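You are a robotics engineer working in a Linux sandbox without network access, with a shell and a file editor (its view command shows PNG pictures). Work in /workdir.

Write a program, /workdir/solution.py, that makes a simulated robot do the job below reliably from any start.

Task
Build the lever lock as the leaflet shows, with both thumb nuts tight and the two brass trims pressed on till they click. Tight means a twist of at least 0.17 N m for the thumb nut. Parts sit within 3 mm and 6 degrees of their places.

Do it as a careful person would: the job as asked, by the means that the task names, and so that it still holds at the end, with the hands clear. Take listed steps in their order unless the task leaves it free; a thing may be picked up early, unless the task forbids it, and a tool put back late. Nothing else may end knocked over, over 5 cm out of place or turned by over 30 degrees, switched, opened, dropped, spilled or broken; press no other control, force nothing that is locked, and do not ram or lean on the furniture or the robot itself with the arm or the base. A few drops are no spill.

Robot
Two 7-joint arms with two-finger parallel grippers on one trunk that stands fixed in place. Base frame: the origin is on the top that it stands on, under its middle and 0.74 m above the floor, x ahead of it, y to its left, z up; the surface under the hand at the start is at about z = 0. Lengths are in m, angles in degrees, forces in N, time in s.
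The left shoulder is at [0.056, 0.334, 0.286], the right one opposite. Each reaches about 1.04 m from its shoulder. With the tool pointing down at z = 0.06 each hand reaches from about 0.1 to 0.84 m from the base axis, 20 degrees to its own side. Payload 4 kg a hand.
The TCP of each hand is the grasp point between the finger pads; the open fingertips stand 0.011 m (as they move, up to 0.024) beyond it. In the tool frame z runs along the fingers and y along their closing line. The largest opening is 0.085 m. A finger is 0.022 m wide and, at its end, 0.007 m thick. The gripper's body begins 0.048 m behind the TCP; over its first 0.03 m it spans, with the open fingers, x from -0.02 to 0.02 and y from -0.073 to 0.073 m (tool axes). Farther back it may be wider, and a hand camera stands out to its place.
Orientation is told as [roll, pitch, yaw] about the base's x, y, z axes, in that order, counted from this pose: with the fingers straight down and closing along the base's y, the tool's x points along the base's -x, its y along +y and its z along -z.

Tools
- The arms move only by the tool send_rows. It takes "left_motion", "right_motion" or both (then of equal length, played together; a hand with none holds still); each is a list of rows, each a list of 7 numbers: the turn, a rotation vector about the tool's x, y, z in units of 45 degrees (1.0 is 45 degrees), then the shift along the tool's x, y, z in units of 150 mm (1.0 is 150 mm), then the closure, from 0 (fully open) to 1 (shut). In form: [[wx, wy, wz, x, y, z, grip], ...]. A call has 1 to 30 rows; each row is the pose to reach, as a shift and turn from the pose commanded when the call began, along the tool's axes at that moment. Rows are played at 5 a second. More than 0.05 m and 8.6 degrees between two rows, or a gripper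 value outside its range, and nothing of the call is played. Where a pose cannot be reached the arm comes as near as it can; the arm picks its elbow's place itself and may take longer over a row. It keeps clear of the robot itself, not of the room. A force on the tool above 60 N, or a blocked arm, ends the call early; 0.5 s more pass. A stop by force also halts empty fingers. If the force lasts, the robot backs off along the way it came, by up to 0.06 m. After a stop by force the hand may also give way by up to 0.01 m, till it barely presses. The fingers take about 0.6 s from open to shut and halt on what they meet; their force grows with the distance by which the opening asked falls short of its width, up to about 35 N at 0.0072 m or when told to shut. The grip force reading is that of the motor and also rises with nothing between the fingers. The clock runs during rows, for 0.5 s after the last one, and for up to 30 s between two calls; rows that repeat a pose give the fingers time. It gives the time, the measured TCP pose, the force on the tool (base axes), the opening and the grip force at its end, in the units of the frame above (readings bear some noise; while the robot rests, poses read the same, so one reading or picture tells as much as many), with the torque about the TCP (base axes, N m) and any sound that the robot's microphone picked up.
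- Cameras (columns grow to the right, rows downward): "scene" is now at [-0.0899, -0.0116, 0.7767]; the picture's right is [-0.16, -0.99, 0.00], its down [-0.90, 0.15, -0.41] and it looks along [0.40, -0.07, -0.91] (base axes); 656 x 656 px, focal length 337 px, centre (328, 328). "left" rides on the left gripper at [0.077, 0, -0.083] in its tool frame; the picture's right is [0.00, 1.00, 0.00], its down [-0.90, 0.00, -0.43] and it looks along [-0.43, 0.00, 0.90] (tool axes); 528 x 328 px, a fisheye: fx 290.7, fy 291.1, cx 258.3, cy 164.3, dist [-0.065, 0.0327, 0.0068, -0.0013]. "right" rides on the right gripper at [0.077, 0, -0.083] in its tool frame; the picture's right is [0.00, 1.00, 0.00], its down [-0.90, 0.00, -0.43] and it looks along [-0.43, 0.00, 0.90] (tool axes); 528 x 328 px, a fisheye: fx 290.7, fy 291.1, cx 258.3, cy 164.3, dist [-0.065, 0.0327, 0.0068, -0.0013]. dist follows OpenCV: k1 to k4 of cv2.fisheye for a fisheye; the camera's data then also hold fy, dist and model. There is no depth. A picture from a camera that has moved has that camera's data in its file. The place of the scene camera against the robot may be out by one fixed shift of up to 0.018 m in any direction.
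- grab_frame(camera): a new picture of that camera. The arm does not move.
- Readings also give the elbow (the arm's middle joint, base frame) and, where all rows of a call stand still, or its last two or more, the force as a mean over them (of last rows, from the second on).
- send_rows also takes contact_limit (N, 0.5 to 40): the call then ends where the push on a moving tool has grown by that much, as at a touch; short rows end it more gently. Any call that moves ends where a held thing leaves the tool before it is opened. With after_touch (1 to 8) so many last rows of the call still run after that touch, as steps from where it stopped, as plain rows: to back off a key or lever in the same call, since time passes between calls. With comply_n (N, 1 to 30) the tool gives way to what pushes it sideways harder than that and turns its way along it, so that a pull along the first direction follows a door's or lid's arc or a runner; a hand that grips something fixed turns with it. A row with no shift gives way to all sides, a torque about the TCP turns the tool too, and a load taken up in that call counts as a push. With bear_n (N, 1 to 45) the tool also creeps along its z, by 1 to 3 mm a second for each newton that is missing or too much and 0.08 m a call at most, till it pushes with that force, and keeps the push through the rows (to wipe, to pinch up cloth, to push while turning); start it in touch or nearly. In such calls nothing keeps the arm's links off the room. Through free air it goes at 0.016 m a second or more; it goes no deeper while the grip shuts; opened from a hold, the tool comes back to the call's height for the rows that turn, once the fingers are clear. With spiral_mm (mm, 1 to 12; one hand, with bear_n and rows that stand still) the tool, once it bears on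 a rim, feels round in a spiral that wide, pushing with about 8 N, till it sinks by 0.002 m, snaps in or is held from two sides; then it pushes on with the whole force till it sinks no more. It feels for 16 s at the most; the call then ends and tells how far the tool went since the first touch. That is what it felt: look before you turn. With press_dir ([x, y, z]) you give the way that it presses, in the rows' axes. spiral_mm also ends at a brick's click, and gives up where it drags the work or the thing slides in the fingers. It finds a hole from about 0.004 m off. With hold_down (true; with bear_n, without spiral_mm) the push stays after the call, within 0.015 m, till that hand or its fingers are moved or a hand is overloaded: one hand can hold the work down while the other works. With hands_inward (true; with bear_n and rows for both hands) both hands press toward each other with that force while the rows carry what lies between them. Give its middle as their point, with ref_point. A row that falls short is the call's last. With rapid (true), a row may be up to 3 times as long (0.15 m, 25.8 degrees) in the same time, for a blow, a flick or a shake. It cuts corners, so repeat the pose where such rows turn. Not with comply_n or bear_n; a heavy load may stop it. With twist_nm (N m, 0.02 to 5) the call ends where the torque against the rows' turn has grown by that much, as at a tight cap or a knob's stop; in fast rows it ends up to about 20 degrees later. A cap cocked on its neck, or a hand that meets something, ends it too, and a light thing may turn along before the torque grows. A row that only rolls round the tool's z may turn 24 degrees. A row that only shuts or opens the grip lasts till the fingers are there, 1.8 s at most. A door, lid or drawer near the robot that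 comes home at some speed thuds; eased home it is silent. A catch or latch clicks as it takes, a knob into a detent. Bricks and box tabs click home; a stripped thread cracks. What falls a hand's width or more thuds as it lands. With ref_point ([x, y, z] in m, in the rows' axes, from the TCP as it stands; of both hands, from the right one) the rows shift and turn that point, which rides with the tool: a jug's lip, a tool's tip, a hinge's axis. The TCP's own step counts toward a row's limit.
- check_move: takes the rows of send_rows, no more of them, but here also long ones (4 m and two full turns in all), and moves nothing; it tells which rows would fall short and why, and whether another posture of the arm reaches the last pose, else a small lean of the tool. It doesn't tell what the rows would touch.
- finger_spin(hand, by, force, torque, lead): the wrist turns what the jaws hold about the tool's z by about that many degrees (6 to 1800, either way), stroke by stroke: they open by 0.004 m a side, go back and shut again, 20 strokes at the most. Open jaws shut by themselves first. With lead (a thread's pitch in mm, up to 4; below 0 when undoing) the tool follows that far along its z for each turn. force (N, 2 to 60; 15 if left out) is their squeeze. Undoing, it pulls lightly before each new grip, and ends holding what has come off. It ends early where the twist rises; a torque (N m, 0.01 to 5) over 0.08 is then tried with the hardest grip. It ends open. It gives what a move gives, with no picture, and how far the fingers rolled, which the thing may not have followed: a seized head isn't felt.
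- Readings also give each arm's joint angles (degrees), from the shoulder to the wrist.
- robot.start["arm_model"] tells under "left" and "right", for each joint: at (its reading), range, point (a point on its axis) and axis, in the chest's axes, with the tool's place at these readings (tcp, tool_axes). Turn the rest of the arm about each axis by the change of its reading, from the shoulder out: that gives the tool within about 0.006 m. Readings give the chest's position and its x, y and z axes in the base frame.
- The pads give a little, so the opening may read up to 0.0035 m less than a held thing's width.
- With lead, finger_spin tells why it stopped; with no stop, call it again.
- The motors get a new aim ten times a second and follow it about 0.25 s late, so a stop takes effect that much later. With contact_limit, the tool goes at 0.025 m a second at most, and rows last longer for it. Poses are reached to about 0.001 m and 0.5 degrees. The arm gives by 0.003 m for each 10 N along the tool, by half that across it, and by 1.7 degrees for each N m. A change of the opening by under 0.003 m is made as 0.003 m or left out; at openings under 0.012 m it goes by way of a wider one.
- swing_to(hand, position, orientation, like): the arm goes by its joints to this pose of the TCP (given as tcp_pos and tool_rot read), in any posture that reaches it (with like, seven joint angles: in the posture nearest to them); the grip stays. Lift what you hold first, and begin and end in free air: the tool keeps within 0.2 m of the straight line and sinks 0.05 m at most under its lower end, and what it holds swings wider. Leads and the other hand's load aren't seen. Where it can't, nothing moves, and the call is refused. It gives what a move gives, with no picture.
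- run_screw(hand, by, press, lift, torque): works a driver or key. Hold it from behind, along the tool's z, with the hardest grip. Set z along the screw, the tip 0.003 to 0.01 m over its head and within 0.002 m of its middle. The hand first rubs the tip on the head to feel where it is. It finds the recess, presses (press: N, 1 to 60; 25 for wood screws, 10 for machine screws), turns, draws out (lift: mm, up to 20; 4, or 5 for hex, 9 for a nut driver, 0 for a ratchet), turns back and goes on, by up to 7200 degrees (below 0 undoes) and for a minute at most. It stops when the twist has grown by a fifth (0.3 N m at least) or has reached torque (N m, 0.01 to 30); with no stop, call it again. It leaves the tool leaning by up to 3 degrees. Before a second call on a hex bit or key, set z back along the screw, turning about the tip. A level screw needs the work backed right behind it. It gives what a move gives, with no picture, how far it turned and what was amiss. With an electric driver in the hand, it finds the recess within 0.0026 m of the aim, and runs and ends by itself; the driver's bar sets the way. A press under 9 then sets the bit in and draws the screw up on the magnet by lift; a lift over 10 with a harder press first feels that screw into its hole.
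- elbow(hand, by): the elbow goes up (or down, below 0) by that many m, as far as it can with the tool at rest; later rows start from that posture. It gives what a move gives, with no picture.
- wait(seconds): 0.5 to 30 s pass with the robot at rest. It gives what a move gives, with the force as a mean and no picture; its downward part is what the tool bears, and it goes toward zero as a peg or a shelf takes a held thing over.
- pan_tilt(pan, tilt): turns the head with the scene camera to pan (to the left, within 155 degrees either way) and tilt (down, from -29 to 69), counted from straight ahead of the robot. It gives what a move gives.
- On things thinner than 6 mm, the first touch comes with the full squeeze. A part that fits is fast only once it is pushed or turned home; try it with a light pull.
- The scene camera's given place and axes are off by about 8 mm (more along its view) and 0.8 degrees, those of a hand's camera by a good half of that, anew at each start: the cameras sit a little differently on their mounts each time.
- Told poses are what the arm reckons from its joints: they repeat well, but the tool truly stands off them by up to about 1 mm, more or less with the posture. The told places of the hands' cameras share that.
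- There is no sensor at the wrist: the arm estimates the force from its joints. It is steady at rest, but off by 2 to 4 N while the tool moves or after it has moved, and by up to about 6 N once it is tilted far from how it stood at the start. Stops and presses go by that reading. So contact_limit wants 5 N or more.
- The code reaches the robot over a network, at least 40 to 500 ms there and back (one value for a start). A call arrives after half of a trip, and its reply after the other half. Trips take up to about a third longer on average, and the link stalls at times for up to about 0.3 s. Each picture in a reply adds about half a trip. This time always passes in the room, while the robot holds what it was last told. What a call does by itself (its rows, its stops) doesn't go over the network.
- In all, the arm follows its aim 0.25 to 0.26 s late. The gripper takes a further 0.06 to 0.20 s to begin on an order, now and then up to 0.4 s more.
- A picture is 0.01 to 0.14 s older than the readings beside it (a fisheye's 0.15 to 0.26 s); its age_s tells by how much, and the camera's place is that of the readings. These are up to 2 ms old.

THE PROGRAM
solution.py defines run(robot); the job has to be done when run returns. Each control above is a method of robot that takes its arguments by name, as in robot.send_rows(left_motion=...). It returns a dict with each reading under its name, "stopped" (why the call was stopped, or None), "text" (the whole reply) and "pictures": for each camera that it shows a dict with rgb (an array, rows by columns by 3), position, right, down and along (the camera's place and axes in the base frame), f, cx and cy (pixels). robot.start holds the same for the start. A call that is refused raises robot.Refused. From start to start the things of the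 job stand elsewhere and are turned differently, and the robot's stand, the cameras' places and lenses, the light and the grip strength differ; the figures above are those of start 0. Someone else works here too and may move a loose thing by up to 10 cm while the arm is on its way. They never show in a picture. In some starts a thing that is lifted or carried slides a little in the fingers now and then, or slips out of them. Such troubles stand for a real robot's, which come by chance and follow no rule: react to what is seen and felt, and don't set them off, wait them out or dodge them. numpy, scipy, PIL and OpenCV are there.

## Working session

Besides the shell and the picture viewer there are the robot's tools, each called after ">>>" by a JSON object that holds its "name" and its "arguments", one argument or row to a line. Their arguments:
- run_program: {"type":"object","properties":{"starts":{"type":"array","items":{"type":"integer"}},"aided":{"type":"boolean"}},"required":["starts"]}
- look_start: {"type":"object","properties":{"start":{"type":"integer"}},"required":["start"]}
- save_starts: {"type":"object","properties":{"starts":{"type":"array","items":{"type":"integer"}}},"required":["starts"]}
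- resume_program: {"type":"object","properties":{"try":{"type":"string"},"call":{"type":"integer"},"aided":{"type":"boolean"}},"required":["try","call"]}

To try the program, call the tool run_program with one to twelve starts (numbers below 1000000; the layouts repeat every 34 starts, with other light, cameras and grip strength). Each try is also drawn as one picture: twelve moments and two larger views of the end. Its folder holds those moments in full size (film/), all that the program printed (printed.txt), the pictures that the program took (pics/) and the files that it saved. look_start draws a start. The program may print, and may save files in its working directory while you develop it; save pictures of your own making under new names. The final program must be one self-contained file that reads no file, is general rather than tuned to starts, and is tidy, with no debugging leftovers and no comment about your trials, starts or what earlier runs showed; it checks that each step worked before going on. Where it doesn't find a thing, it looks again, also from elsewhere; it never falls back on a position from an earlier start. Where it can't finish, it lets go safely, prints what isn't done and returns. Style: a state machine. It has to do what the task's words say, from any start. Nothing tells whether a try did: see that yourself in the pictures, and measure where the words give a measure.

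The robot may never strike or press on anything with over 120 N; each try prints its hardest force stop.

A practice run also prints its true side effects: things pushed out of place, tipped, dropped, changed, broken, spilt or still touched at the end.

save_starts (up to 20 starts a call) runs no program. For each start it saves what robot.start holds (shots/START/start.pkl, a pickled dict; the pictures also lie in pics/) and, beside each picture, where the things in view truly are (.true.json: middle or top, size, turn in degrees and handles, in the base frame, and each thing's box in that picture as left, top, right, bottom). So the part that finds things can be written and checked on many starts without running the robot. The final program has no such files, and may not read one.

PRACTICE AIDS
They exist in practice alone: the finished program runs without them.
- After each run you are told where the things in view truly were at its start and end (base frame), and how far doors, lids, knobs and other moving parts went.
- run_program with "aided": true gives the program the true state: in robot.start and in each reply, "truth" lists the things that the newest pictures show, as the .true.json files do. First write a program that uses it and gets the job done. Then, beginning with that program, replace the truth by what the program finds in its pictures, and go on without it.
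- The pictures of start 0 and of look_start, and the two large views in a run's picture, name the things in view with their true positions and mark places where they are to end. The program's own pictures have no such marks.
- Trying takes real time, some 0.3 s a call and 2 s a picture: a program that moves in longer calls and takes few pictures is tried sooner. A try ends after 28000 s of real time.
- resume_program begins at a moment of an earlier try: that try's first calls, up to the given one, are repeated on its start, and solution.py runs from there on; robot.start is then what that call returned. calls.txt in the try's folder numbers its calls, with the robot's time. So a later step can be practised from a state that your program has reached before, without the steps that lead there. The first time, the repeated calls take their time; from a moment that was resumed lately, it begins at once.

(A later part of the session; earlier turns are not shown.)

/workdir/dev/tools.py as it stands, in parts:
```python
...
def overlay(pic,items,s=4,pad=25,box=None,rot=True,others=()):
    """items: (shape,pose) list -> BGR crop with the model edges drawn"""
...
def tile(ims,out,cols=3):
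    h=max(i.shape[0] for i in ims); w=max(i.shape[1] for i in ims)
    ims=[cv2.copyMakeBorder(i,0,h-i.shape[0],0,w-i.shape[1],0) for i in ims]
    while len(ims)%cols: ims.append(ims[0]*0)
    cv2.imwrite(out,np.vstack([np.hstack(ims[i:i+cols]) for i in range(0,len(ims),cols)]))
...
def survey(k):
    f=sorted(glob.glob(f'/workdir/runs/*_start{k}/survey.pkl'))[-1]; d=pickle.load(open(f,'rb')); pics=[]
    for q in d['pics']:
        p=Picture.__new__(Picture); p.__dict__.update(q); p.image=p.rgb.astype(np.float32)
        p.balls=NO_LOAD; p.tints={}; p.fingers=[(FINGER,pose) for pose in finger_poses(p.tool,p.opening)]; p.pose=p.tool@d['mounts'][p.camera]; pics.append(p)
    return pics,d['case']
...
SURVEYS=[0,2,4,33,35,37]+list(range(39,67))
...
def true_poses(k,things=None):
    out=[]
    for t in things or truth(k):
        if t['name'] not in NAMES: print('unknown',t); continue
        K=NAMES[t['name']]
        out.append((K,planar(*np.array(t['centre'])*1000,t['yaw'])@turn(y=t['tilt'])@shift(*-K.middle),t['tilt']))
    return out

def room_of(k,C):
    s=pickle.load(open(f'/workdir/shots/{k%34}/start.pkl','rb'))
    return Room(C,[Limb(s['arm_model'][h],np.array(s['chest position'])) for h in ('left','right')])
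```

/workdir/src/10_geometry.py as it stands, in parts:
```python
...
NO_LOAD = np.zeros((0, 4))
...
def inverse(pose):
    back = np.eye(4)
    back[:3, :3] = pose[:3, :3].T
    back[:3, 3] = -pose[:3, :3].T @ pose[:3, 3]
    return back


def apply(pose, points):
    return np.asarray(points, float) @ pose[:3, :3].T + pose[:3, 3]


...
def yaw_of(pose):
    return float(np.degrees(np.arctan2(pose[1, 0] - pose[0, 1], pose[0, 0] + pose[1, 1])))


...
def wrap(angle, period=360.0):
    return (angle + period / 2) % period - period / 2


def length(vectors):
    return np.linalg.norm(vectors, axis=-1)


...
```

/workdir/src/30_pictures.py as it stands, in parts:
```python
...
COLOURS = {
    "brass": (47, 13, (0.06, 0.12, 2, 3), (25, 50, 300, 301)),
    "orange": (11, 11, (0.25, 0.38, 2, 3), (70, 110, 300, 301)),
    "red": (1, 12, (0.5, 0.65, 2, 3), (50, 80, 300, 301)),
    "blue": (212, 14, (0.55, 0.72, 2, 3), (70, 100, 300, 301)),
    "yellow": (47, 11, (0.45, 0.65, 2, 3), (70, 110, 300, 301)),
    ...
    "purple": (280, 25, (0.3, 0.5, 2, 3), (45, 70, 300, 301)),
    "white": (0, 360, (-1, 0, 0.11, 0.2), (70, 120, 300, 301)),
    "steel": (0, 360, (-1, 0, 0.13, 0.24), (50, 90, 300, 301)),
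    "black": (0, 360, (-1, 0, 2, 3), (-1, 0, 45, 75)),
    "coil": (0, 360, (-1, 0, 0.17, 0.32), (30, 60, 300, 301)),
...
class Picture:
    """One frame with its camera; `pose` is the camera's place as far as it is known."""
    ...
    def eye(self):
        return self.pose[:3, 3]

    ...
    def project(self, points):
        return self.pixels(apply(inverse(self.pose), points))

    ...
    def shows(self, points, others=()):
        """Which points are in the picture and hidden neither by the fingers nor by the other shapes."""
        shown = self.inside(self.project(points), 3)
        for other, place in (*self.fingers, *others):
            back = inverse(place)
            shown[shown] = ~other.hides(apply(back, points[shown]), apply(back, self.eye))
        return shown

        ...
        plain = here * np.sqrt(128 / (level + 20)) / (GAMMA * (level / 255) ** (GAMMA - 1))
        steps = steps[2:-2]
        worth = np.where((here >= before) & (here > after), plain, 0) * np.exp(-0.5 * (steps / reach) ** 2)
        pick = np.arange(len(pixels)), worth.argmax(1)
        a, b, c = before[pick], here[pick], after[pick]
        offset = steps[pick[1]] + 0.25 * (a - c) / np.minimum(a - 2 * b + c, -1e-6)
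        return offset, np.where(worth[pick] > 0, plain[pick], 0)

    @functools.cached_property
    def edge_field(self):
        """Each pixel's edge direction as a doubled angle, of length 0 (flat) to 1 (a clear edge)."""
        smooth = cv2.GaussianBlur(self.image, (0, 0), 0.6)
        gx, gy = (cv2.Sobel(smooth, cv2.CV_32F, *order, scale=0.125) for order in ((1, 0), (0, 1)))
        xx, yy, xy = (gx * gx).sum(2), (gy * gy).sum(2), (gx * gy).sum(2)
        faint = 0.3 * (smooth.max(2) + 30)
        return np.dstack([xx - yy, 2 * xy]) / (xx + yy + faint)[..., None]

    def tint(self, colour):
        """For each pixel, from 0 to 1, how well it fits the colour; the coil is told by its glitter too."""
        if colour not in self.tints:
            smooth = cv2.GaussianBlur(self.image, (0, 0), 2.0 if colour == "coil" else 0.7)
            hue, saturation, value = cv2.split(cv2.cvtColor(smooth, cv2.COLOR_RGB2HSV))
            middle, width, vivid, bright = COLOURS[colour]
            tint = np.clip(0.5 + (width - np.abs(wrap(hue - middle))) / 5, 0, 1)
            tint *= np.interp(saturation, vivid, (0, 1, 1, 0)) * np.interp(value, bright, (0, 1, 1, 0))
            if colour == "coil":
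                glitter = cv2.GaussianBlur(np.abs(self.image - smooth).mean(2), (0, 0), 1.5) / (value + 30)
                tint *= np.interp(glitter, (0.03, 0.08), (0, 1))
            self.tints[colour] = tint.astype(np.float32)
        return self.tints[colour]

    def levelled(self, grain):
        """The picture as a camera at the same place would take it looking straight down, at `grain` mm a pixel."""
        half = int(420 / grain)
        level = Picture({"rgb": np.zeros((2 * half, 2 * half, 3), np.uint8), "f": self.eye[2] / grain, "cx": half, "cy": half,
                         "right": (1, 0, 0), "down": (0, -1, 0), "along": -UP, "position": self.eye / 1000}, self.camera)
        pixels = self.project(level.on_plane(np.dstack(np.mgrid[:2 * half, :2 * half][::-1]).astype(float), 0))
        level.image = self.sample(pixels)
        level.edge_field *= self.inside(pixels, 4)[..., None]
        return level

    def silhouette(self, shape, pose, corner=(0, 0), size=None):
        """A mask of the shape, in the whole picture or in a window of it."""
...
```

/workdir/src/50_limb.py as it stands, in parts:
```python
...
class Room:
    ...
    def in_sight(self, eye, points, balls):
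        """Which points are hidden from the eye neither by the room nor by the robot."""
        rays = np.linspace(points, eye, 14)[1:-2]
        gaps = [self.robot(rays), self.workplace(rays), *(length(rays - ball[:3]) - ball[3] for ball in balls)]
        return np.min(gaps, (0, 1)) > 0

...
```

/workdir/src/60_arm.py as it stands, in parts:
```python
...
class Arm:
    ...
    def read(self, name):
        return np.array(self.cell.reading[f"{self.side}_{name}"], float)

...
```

```bash
cd /workdir && cat dev/tools.py dev/fake.py dev/r_survey.py dev/t_survey.py build.sh show.py mont.py; ls runs v
```

```text
import sys, os, glob, pickle, time
sys.path.insert(0,'/workdir/dev')
for _f in sorted(glob.glob('/workdir/src/[1-8]*.py')):
    exec(compile(open(_f).read(),_f,'exec'))
np.set_printoptions(precision=2,suppress=True,linewidth=200)
def load(f,usecam=True):
    p=pickle.load(open(f,'rb'))
    T=np.eye(4); T[:3,:3]=p['R']; T[:3,3]=p['tcp']*1000
    pic=Picture(p,p['hand'],T,p['width']*1000); pic.name=os.path.basename(f)[:-4]
    return pic
def overlay(pic,items,s=4,pad=25,box=None,rot=True,others=()):
    """items: (shape,pose) list -> BGR crop with the model edges drawn"""
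    uvs=[]
    for sh,T in items:
        idx,_=pic.visible(sh,T,[o for o in list(items)+list(others) if o[0] is not sh])
        uvs.append(pic.project(apply(T,sh.points[idx])))
    if box is None:
        a=np.concatenate(uvs); c=(a.min(0)+a.max(0))/2 if len(a) else np.array([260,160])
        if np.ndim(pad): h=np.array(pad)
        else: h=(a.max(0)-a.min(0))/2+pad
        box=[*np.round(c-h).astype(int),*(np.round(c-h).astype(int)+np.round(2*h).astype(int))]
    M=np.array([[s,0,-box[0]*s+(s-1)/2],[0,s,-box[1]*s+(s-1)/2]],float)
    im=cv2.warpAffine(np.ascontiguousarray(pic.rgb[:,:,::-1]),M,(int((box[2]-box[0])*s),int((box[3]-box[1])*s)),flags=cv2.INTER_CUBIC)
    for k,uv in enumerate(uvs):
        for q in uv@M[:,:2].T+M[:,2]:
            cv2.circle(im,tuple(np.round(q*16).astype(int)),10,[(0,255,0),(255,0,255),(0,0,255),(255,255,0)][k%4],-1,cv2.LINE_AA,4)
    if rot: im=cv2.rotate(im,cv2.ROTATE_180)
    cv2.putText(im,getattr(pic,'name',''),(3,14),0,0.5,(0,255,255),1)
    return im
def tile(ims,out,cols=3):
    h=max(i.shape[0] for i in ims); w=max(i.shape[1] for i in ims)
    ims=[cv2.copyMakeBorder(i,0,h-i.shape[0],0,w-i.shape[1],0) for i in ims]
    while len(ims)%cols: ims.append(ims[0]*0)
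    cv2.imwrite(out,np.vstack([np.hstack(ims[i:i+cols]) for i in range(0,len(ims),cols)]))
def rectify(pic,T,x0,x1,y0,y1,res=0.1,grid=5):
    u,v=np.meshgrid(np.arange(x0,x1,res),np.arange(y1,y0,-res))
    m=pic.project(apply(T,np.stack([u,v,0*u],-1))).astype(np.float32)
    im=cv2.remap(np.ascontiguousarray(pic.rgb[:,:,::-1]),m[...,0],m[...,1],cv2.INTER_CUBIC)
    if grid:
        for x in range(int(np.ceil(x0/grid)*grid),int(x1)+1,grid):
            for y in range(int(np.ceil(y0/grid)*grid),int(y1)+1,grid):
                cv2.circle(im,(round((x-x0)/res),round((y1-y)/res)),3 if x==0 and y==0 else 1,(0,0,255) if x%10==0 and y%10==0 else (0,255,0),-1)
            if x%10==0: cv2.putText(im,str(x),(round((x-x0)/res)-8,im.shape[0]-3),0,0.4,(255,255,0),1)
        for y in range(int(np.ceil(y0/10)*10),int(y1)+1,10): cv2.putText(im,str(y),(1,round((y1-y)/res)+4),0,0.4,(255,255,0),1)
    cv2.putText(im,getattr(pic,'name',''),(30,14),0,0.5,(0,255,255),1)
    return im
def mount(x): return shift(77,0,-83)@nudge(x)@shift(-77,0,83)@MOUNT0
MOUNT0=np.eye(4); MOUNT0[:3,:3]=np.array([[0,1,0],[-.9026,0,-.4305],[-.4305,0,.9026]]).T; MOUNT0[:3,3]=[77,0,-83]
def survey(k):
    f=sorted(glob.glob(f'/workdir/runs/*_start{k}/survey.pkl'))[-1]; d=pickle.load(open(f,'rb')); pics=[]
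    for q in d['pics']:
        p=Picture.__new__(Picture); p.__dict__.update(q); p.image=p.rgb.astype(np.float32)
        p.balls=NO_LOAD; p.tints={}; p.fingers=[(FINGER,pose) for pose in finger_poses(p.tool,p.opening)]; p.pose=p.tool@d['mounts'][p.camera]; pics.append(p)
    return pics,d['case']
def truth(k):
    import json
    return json.load(open(glob.glob(f'/workdir/shots/{k%34}/pics/*scene.true.json')[0]))['things']
SURVEYS=[0,2,4,33,35,37]+list(range(39,67))
NAMES={'latch bolt':LATCH,'latch spring':SPRING,'latch follower':FOLLOWER,'snib slide':SNIB,'dead bolt':DEAD_BOLT,'key barrel':BARREL,'spacer sleeve':SLEEVE,'clear lock plate':COVER,'spindle knob':KNOB,'lever key':KEY,'thumb nut':NUT,'knob rose':ROUND_TRIM,**{l.name+' plate':l for l in LEVERS}}
def true_poses(k,things=None):
    out=[]
    for t in things or truth(k):
        if t['name'] not in NAMES: print('unknown',t); continue
        K=NAMES[t['name']]
        out.append((K,planar(*np.array(t['centre'])*1000,t['yaw'])@turn(y=t['tilt'])@shift(*-K.middle),t['tilt']))
    return out

def room_of(k,C):
    s=pickle.load(open(f'/workdir/shots/{k%34}/start.pkl','rb'))
    return Room(C,[Limb(s['arm_model'][h],np.array(s['chest position'])) for h in ('left','right')])
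# kinematic stand-in for the robot, for testing planners offline
exec(open('/workdir/dev/tools.py').read())
class Fake:
    class Refused(Exception): pass
    def __init__(s,k):
        s.start=pickle.load(open(f'/workdir/shots/{k}/start.pkl','rb')); s.r=dict(s.start); s.t=0; s.log=[]
        s.L={h:Limb(s.start['arm_model'][h],np.array(s.start['chest position'])) for h in ('left','right')}
    def set(s,h,q):
        T=s.L[h].frames(q)[2]; s.r=dict(s.r); s.r[h+'_joint angles']=q; s.r[h+'_tcp_pos']=T[:3,3]/1000
        s.r[h+'_tool_rot']=Rotation.from_matrix((T@DOWN)[:3,:3]).as_euler('xyz',degrees=True); return s.r
    def swing_to(s,hand,position,orientation,like):
        d=np.abs(np.array(like)-s.r[hand+'_joint angles']).max(); s.t+=d/20+0.5; s.log.append((hand[0],round(d)))
        return s.set(hand,np.array(like))
    def send_rows(s,**k):
        for h in ('left','right'):
            if h+'_motion' in k:
                q=np.array(s.r[h+'_joint angles']); T=s.L[h].frames(q)[2]
                for row in k[h+'_motion']:
                    q=s.L[h].solve(q,T@shift(*np.array(row[3:6])*150)@turn(*np.array(row[:3])*45)); s.t+=0.2
                s.set(h,q)
        s.t+=0.5
        return s.r
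    def grab_frame(s,camera): return s.r
CASES=pickle.load(open('/workdir/dev/cases.pkl','rb'))
time.sleep=lambda t:None


def run(robot):
    import pickle
    np.set_printoptions(precision=2,suppress=True,linewidth=200)
    cell=Cell(robot); t0=time.time()
    g=case_guesses(Picture(robot.start['pictures']['scene'],'scene'))
    C=planar(*g[0][1][:2,3],0,yaw_of(g[0][1])); print([round(x[0],2) for x in g[:3]],end=' ')
    cell.room=Room(C,[a.limb for a in cell.arms]); lo=Lookout(cell)
    pics=[]
    def keep(p,name):
        a=[a for a in cell.arms if a.side==p.camera][0]
        d={k:v for k,v in vars(p).items() if k not in('image','fingers','edge_field')}; d['name']=name; pics.append(d)
    for a in cell.arms: keep(a.lens,'start')
    lo.SIGHT=300
    p,sh=lo.look(apply(C,np.array(list(itertools.product((-90,0,90),(-80,0,80),[30])),float)),160); keep(p,'case')
    near=match(p,CASE,[C@turn(z=y) for y in (-4,-2,0,2,4)],30)[0]
    C=fit([p],CASE,near[1],[5,5,3,.5,.5,3]); print('case %.2f'%agreement(p,CASE,C),C[:3,3].round(1),round(yaw_of(C),1))
    C0=C; C=planar(*C[:2,3],0,yaw_of(C)); cell.room=Room(C,[a.limb for a in cell.arms]); lo.SIGHT=450
    spots=apply(C,np.array(list(itertools.product(range(-480,401,30),range(-300,351,30),[8])),float))
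    spots=spots[(cell.room.workplace(spots)>10)&(cell.room.robot(spots)>10)]
    try:
        while len(spots)>8 and len(pics)<14:
            p,sh=lo.look(spots,240); spots=spots[~sh]; keep(p,'view%d'%len(spots))
    except Trouble as e: print('TROUBLE',e)
    pickle.dump(dict(pics=pics,case=C0,start=robot.start,mounts={a.side:a.mount for a in cell.arms}),open('survey.pkl','wb'))
exec(open('/workdir/dev/fake.py').read())
for k in map(int,sys.argv[1:]):
    f=Fake(k); t0=time.time(); cell=Cell(f); C=planar(*CASES[k][:2,3],0,yaw_of(CASES[k]))
    for a in cell.arms: a.frames*=8
    cell.room=Room(C,[a.limb for a in cell.arms]); lo=Lookout(cell)
    spots=apply(C,np.array(list(itertools.product(range(-480,401,30),range(-300,351,30),[8])),float))
    spots=spots[(cell.room.workplace(spots)>10)&(cell.room.robot(spots)>10)]
    out=[len(spots)]
    try:
        while len(spots)>8 and len(out)<16:
            p,sh=lo.look(spots,240); spots=spots[~sh]; out.append((p.camera[0],len(spots)))
    except Trouble as e: out.append(e)
    print(k,'cpu %.0f sim %.0f'%(time.time()-t0,f.t),out,f.log,flush=True)
#!/bin/bash
# build.sh [extra dev file] : concatenates src into solution.py
cat /workdir/src/[1-8]*.py "$@" > /workdir/solution.py
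python -c "import ast,sys; ast.parse(open('/workdir/solution.py').read())" && wc -l /workdir/solution.py
import sys, cv2, numpy as np
def crop(path, box=None, s=3, out='v/a.png', rot=False):
    im=cv2.imread(path)
    if box: im=im[box[1]:box[3],box[0]:box[2]]
    im=cv2.resize(im,None,fx=s,fy=s,interpolation=cv2.INTER_CUBIC)
    if rot: im=cv2.rotate(im,cv2.ROTATE_180)
    cv2.imwrite(out,im)
if __name__=='__main__':
    a=sys.argv
    box=[int(x) for x in a[3].split(',')] if len(a)>3 and a[3]!='-' else None
    crop(a[1],box,float(a[4]) if len(a)>4 else 3,a[2],len(a)>5)
import sys, cv2, numpy as np, glob, os
def mont(files,out,cols=2,box=None,s=1.5,rot=True):
    ims=[]
    for f in files:
        im=cv2.imread(f)
        if box: im=im[box[1]:box[3],box[0]:box[2]]
        im=cv2.resize(im,None,fx=s,fy=s,interpolation=cv2.INTER_CUBIC)
        if rot: im=cv2.rotate(im,cv2.ROTATE_180)
        cv2.putText(im,os.path.basename(f)[:-4],(3,14),0,0.5,(0,255,0),1); ims.append(im)
    while len(ims)%cols: ims.append(ims[0]*0)
    cv2.imwrite(out,np.vstack([np.hstack(ims[i:i+cols]) for i in range(0,len(ims),cols)]))
if __name__=='__main__':
    a=sys.argv
    mont(a[5:],a[1],int(a[2]),None if a[3]=='-' else [int(x) for x in a[3].split(',')],float(a[4]))
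runs:
002_start1
004_start0
005_start0
005_start1
006_start0
006_start21
007_start0
007_start21
008_start0
008_start2
008_start33
008_start4
009_start35
009_start37
009_start39
009_start40
009_start41
009_start42
009_start43
009_start44
009_start45
009_start46
009_start47
009_start48
010_start49
010_start50
010_start51
010_start52
010_start53
010_start54
010_start55
010_start56
010_start57
011_start58
011_start59
011_start60
011_start61
011_start62
011_start63
011_start64
011_start65
011_start66

v:
a.png
b.png
c.png
l0.png
l1.png
l2.png
l3.png
l4.png
l5.png
l6.png
l7.png
l8.png
leaf.png
m0.png
m1.png
m2.png
```

View /workdir/start0/pics/000_scene.png

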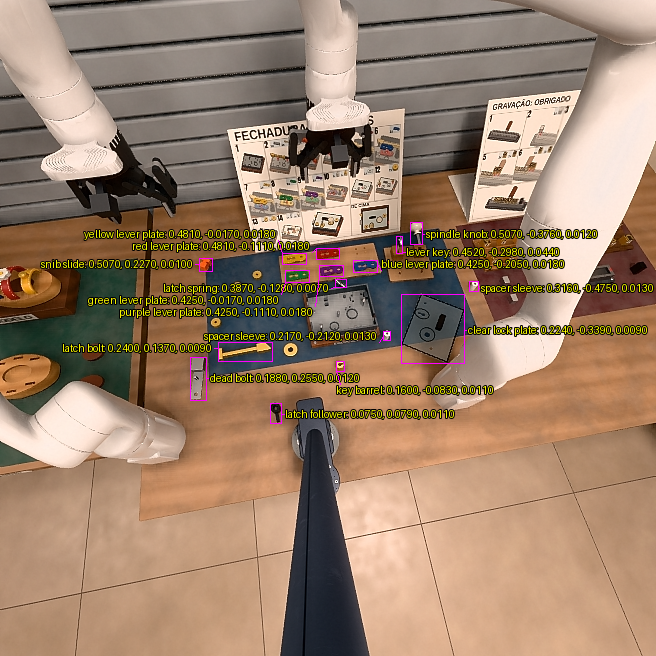

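View /workdir/v/leaf.png

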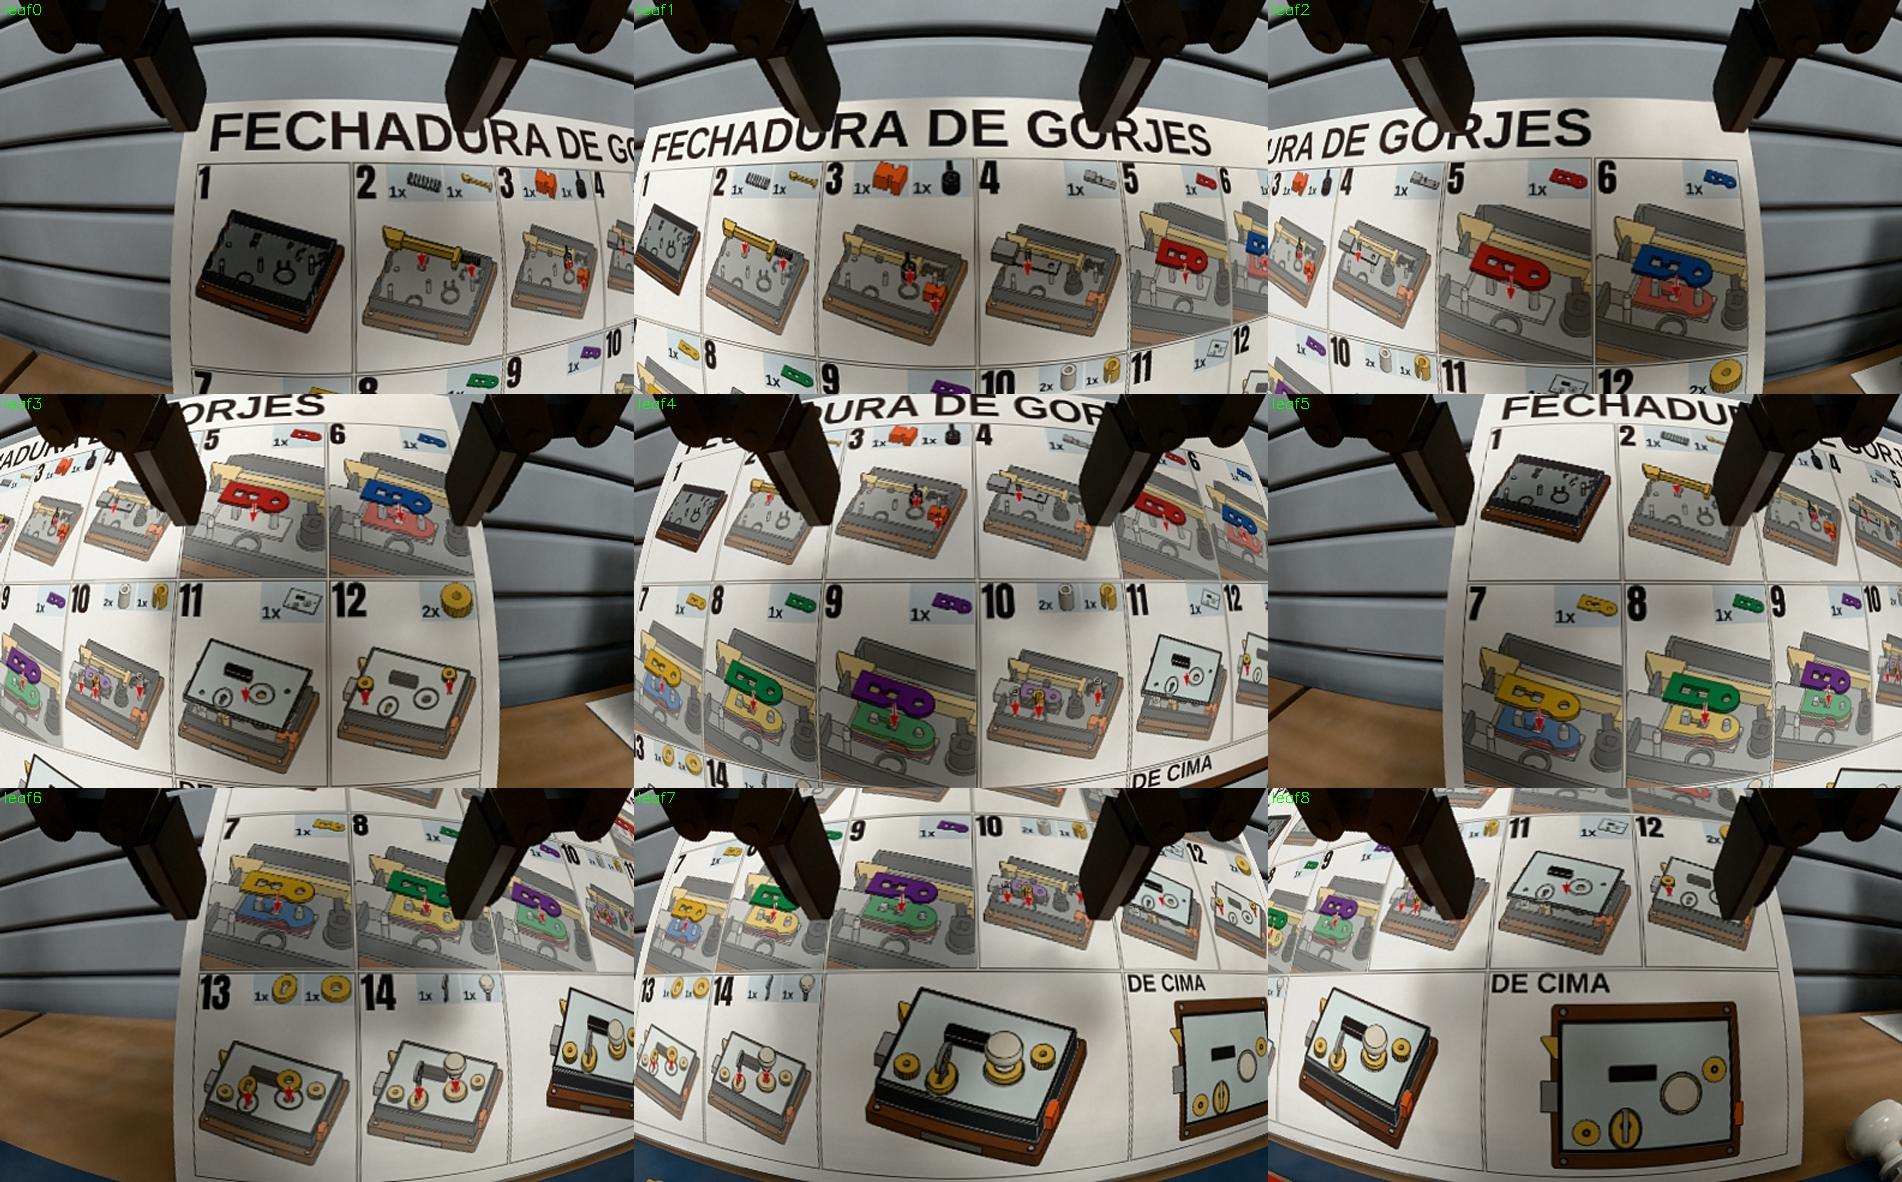

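```bash
cd /workdir && cat > /tmp/a.py <<'E'
exec(open('/workdir/dev/tools.py').read())
k=int(sys.argv[1])
pics,C=survey(k)
ims=[cv2.resize(np.ascontiguousarray(p.rgb[::-1,::-1,::-1]),None,fx=1.2,fy=1.2,interpolation=cv2.INTER_CUBIC) for p in pics[2:]]
tile(ims,'v/a.png',3)
for K,T,t in true_poses(k): print(K.name, apply(inverse(C)@T,K.middle).round(0), round(yaw_of(inverse(C)@T)), t)
E
python /tmp/a.py 48
```

```text
latch bolt [-284.  295.   10.] -130 0
spring [ 62. 193.  15.] 130 0
follower [-420.  -32.   12.] 35 0
snib [-116. -104.   11.] -36 0
dead bolt [-255.   27.   13.] -180 0
red lever [ -3. 195.  18.] -4 0
blue lever [ 86. 132.  18.] -4 0
yellow lever [-97. 201.  19.] -4 0
green lever [-101.  145.   19.] -4 0
purple lever [ -7. 139.  19.] -4 0
key barrel [-226. -116.   12.] -108 0
sleeve [303. 132.  21.] 116 0
sleeve [206. 105.   7.] 77 90
clear plate [ 226. -115.    9.] -60 0
knob [304. 251.  34.] 58 0
key [262. 130.  44.] -13 0
```

View /workdir/v/a.png

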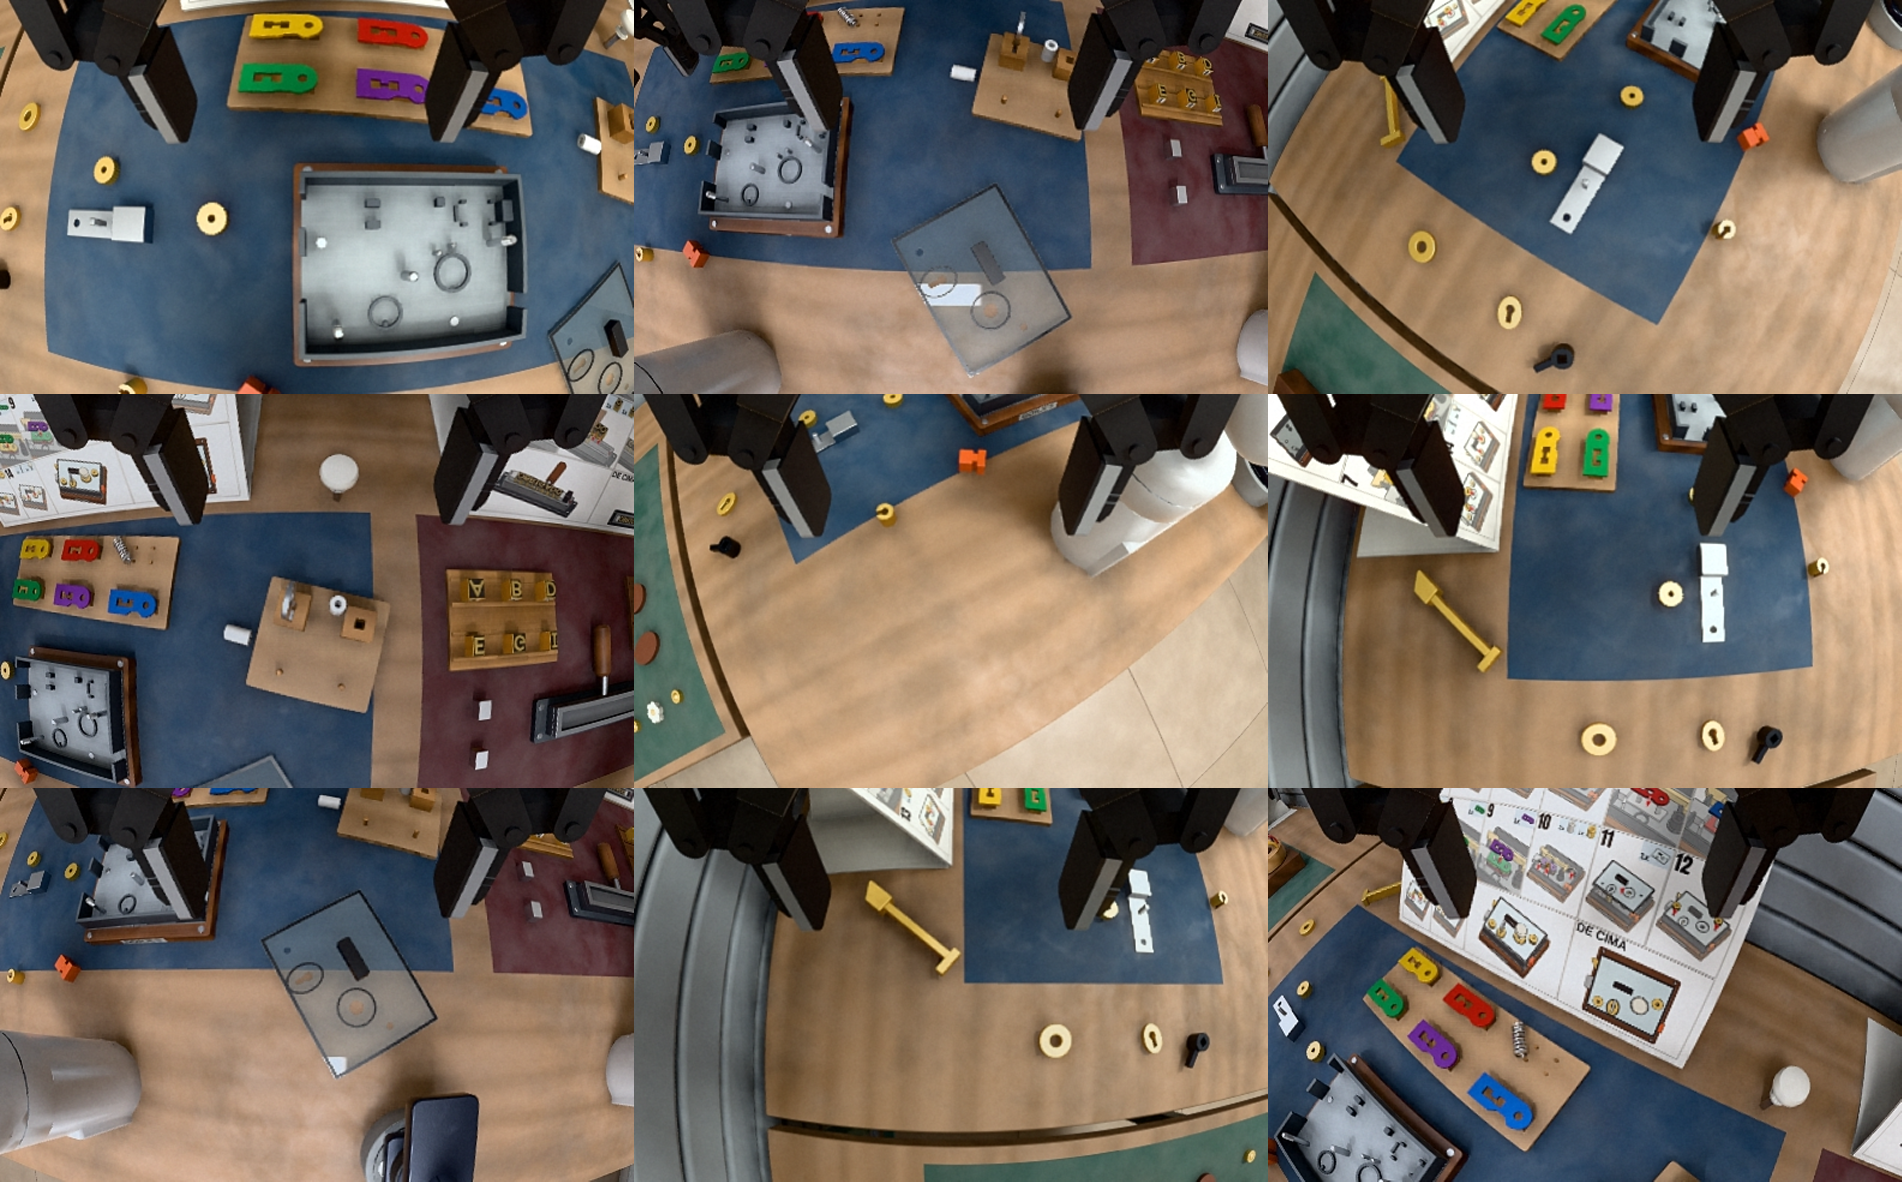

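```bash
cd /workdir && cat > /tmp/a.py <<'E'
exec(open('/workdir/dev/tools.py').read())
ims=[]
for k,i in ((48,3),(48,5),(51,4),(57,3)):
    pics,C=survey(k); p=pics[i]
    t0=time.time()
    bg=cv2.medianBlur(p.rgb,51).astype(np.float32)
    sm=cv2.GaussianBlur(p.image,(0,0),0.7)
    d=length(np.log((sm+15)/(bg+15)))
    dark=np.log((bg.max(2)+15)/(sm.max(2)+15))
    print(time.time()-t0)
    g=lambda a:np.repeat(np.clip(a*255,0,255).astype(np.uint8)[...,None],3,2)
    ims+=[p.rgb[:,:,::-1],g(d),g(dark)]
tile([np.ascontiguousarray(i[::-1,::-1]) for i in ims],'v/a.png',3)
E
python /tmp/a.py 48
```

```text
0.038352012634277344
0.04374885559082031
0.0336606502532959
0.036122798919677734
```

View /workdir/v/a.png

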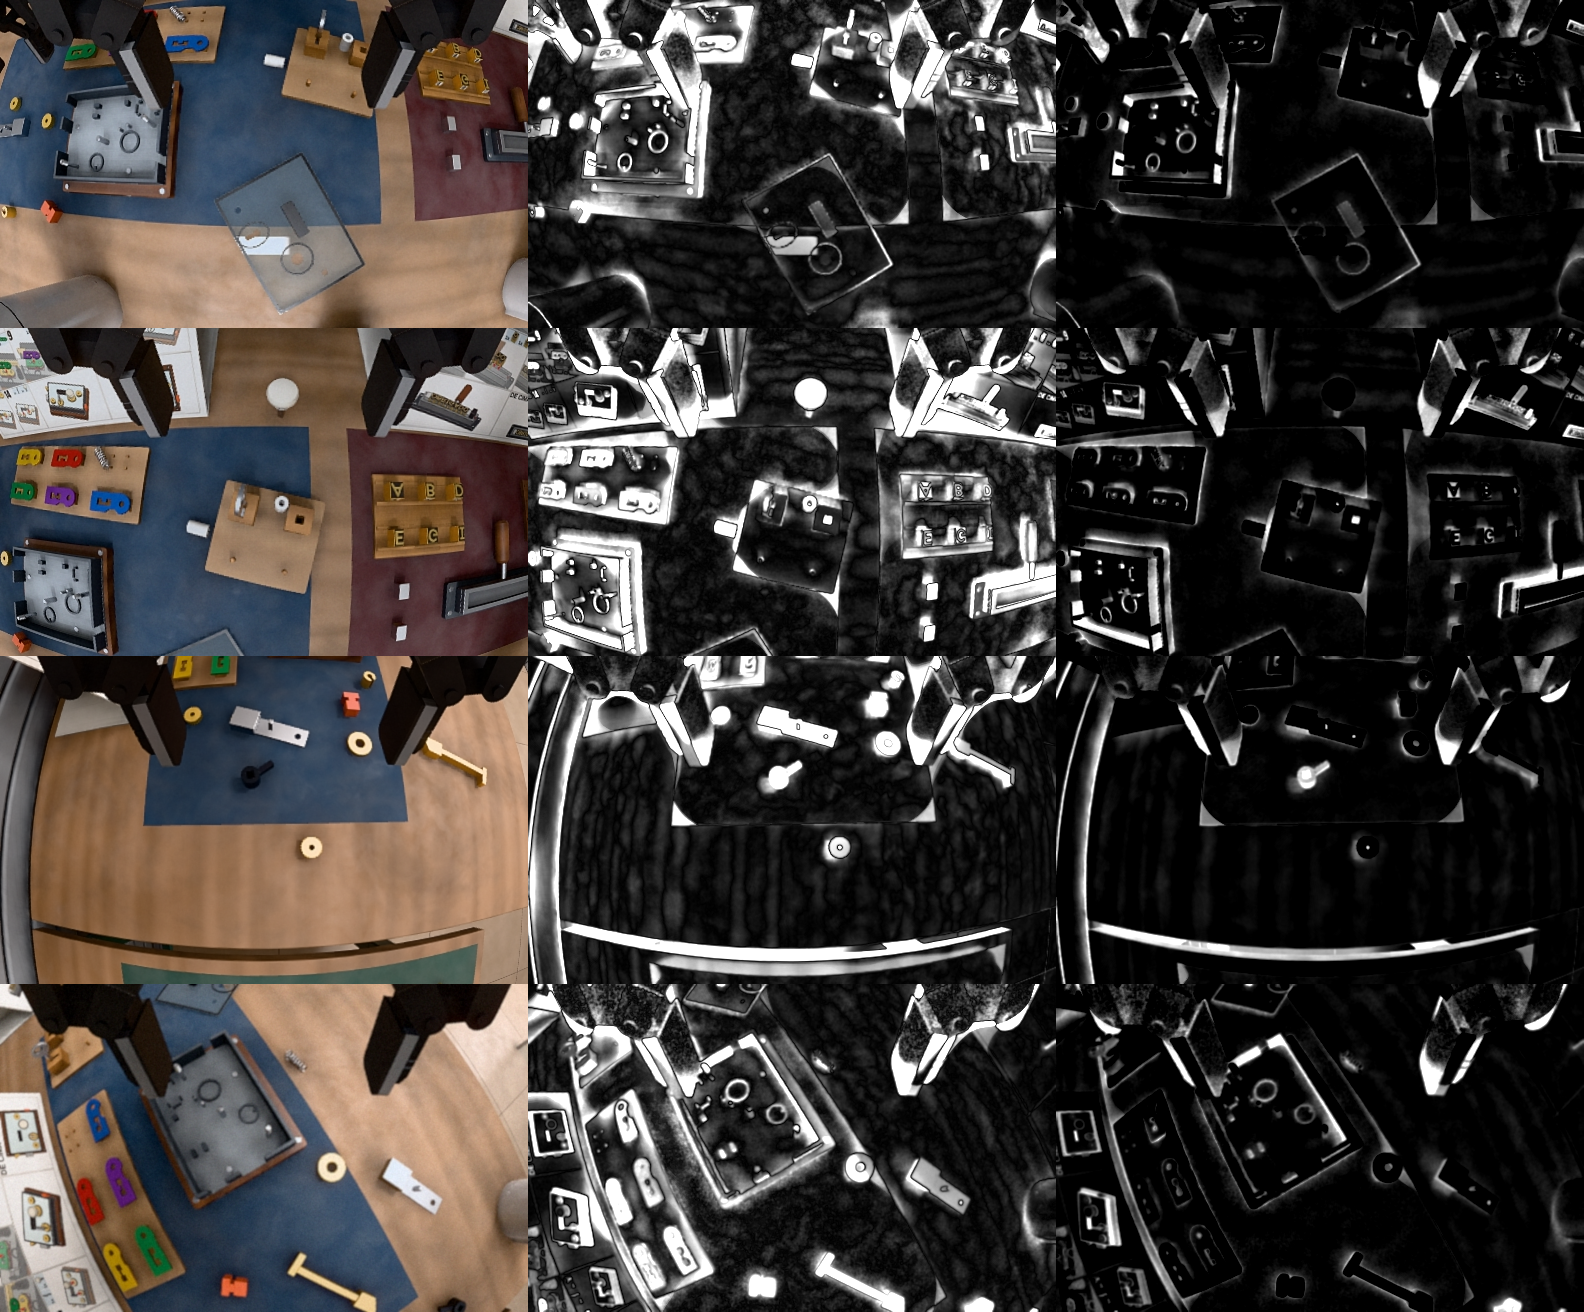

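```bash
cd /workdir && python - <<'E'
import re
s=open('src/30_pictures.py').read()
old=s[s.index("    def tint(self, colour):"):s.index("    def levelled(self")]
new='''    @functools.cached_property
    def backdrop(self):
        """The picture without the small things in it."""
        return cv2.medianBlur(self.rgb, 61 if self.eye[2] > 250 else 101).astype(np.float32)

    def tint(self, colour):
        """For each pixel, from 0 to 1, how well it fits the colour; the coil is told by its glitter too."""
        if colour not in self.tints:
            smooth = cv2.GaussianBlur(self.image, (0, 0), 2.0 if colour == "coil" else 0.7)
            hue, saturation, value = cv2.split(cv2.cvtColor(smooth, cv2.COLOR_RGB2HSV))
            middle, width, vivid, bright = COLOURS[colour]
            tint = np.clip(0.5 + (width - np.abs(wrap(hue - middle))) / 5, 0, 1)
            tint *= np.interp(saturation, vivid, (0, 1, 1, 0)) * np.interp(value, bright, (0, 1, 1, 0))
            if colour == "black":
                tint *= np.interp((value + 15) / (self.backdrop.max(2) + 15), (0.55, 0.8), (1, 0))
            if colour == "steel":
                tint *= np.interp(length(np.log((smooth + 15) / (self.backdrop + 15))), (0.15, 0.35), (0, 1))
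            if colour == "coil":
                glitter = cv2.GaussianBlur(np.abs(self.image - smooth).mean(2), (0, 0), 1.5) / (value + 30)
                tint *= np.interp(glitter, (0.03, 0.08), (0, 1))
            self.tints[colour] = tint.astype(np.float32)
        return self.tints[colour]

'''
s=s.replace(old,new)
s=s.replace('''"steel": (0, 360, (-1, 0, 0.13, 0.24), (50, 90, 300, 301)),''','''"steel": (0, 360, (-1, 0, 0.25, 0.42), (50, 90, 300, 301)),''')
s=s.replace('''"black": (0, 360, (-1, 0, 2, 3), (-1, 0, 45, 75)),''','''"black": (0, 360, (-1, 0, 2, 3), (-1, 0, 70, 110)),''')
open('src/30_pictures.py','w').write(s)
E
cat > /tmp/a.py <<'E'
exec(open('/workdir/dev/tools.py').read())
# colour statistics of true parts vs their surroundings
import collections
R=collections.defaultdict(list)
for k in SURVEYS:
    pics,C=survey(k); room=room_of(k,C)
    for p in pics[2:]:
        for K,T,t in true_poses(k):
            if K.colour=='clear': continue
            pts=apply(T,K.shape.points[::7])
            if not p.shows(pts).all() or length(pts[0]-p.eye)>450 or not room.in_sight(p.eye,pts[:3],NO_LOAD).all(): continue
            m=p.silhouette(K.shape,T); a=cv2.dilate(m,np.ones((11,11),np.uint8))-cv2.dilate(m,np.ones((5,5),np.uint8)); m=cv2.erode(m,np.ones((3,3),np.uint8))
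            if m.sum()==0: continue
            ti=p.tint(K.colour); R[K.name].append((ti[m>0].mean(),ti[a>0].mean(),k,p.name))
for n,r in R.items():
    a=np.array([x[:2] for x in r]); print(n,len(r),'in',np.percentile(a[:,0],[1,5,25,50]),'out',np.percentile(a[:,1],[50,75,95,99]),[x[2:] for x in sorted(r,key=lambda x:x[0]-x[1])[:3]])
E
python /tmp/a.py
```

```text
spring 82 in [0.27 0.4  0.69 0.81] out [0.01 0.07 0.2  0.29] [(54, 'view239'), (61, 'view110'), (66, 'view112')]
blue lever 80 in [0.71 0.81 0.88 0.9 ] out [0.   0.   0.   0.04] [(64, 'view4'), (51, 'view6'), (33, 'case')]
purple lever 77 in [0.83 0.88 0.92 0.95] out [0. 0. 0. 0.] [(41, 'view382'), (54, 'view138'), (39, 'view44')]
sleeve 162 in [0.06 0.25 0.54 0.78] out [0.   0.01 0.06 0.11] [(64, 'view64'), (37, 'view5'), (37, 'case')]
red lever 69 in [0.87 0.91 0.95 0.98] out [0.   0.   0.01 0.01] [(41, 'view382'), (33, 'case'), (37, 'view5')]
green lever 74 in [0.8  0.86 0.91 0.94] out [0. 0. 0. 0.] [(64, 'view207'), (61, 'view362'), (41, 'view382')]
key barrel 95 in [0.46 0.73 0.87 0.94] out [0.   0.   0.   0.42] [(49, 'view74'), (37, 'case'), (37, 'view375')]
yellow lever 56 in [0.86 0.93 0.99 1.  ] out [0.   0.01 0.02 0.03] [(43, 'view10'), (64, 'view4'), (48, 'case')]
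knob 51 in [0.45 0.6  0.83 0.9 ] out [0.   0.01 0.03 0.13] [(0, 'view238'), (4, 'view4'), (64, 'view4')]
key 55 in [0.14 0.17 0.32 0.42] out [0.03 0.09 0.21 0.26] [(41, 'view5'), (61, 'view110'), (43, 'view230')]
latch bolt 66 in [0.59 0.72 0.95 0.98] out [0.   0.   0.04 0.05] [(37, 'view204'), (4, 'view139'), (4, 'view24')]
follower 79 in [0.38 0.54 0.87 0.97] out [0.03 0.07 0.16 0.21] [(58, 'view382'), (64, 'view207'), (54, 'case')]
snib 87 in [0.67 0.8  0.88 0.95] out [0.   0.   0.02 0.05] [(46, 'view120'), (66, 'view75'), (43, 'view376')]
dead bolt 75 in [0.45 0.6  0.82 0.9 ] out [0.03 0.08 0.13 0.22] [(61, 'view74'), (45, 'case'), (4, 'view388')]
```

```bash
cd /workdir && sed -i 's/"white": (0, 360, (-1, 0, 0.11, 0.2), (70, 120, 300, 301)),/"white": (0, 360, (-1, 0, 0.2, 0.33), (70, 110, 300, 301)),/' src/30_pictures.py && python /tmp/a.py | grep -E "sleeve|knob"
cat > /tmp/b.py <<'E'
exec(open('/workdir/dev/tools.py').read())
ims=[]
for k,n,K in [(64,'view64',SLEEVE),(37,'view5',SLEEVE),(37,'case',SLEEVE),(54,'view239',SPRING),(61,'view110',SPRING),(66,'view112',SPRING),(58,'view382',FOLLOWER),(64,'view207',FOLLOWER),(61,'view74',DEAD_BOLT),(45,'case',DEAD_BOLT),(49,'view74',BARREL),(37,'view204',LATCH)]:
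    pics,C=survey(k); p=[p for p in pics if p.name==n][0]
    for KK,T,t in true_poses(k):
        if KK is K and p.shows(apply(T,K.shape.points[::7])).all():
            c=p.project(apply(T,K.middle)); box=[int(c[0])-40,int(c[1])-40,int(c[0])+40,int(c[1])+40]
            a=overlay(p,[],3,box=box); q=Picture.__new__(Picture); q.rgb=np.repeat((p.tint(K.colour)*255).astype(np.uint8)[...,None],3,2); ims.append(np.hstack([a,overlay(q,[],3,box=box)]))
tile(ims,'v/a.png',4)
E
python /tmp/b.py
```

```text
sleeve 162 in [0.17 0.39 0.69 0.87] out [0.01 0.06 0.19 0.47] [(47, 'view371'), (50, 'view221'), (64, 'view64')]
knob 51 in [0.56 0.84 0.91 0.93] out [0.01 0.03 0.17 0.28] [(0, 'view238'), (53, 'view378'), (66, 'view373')]
```

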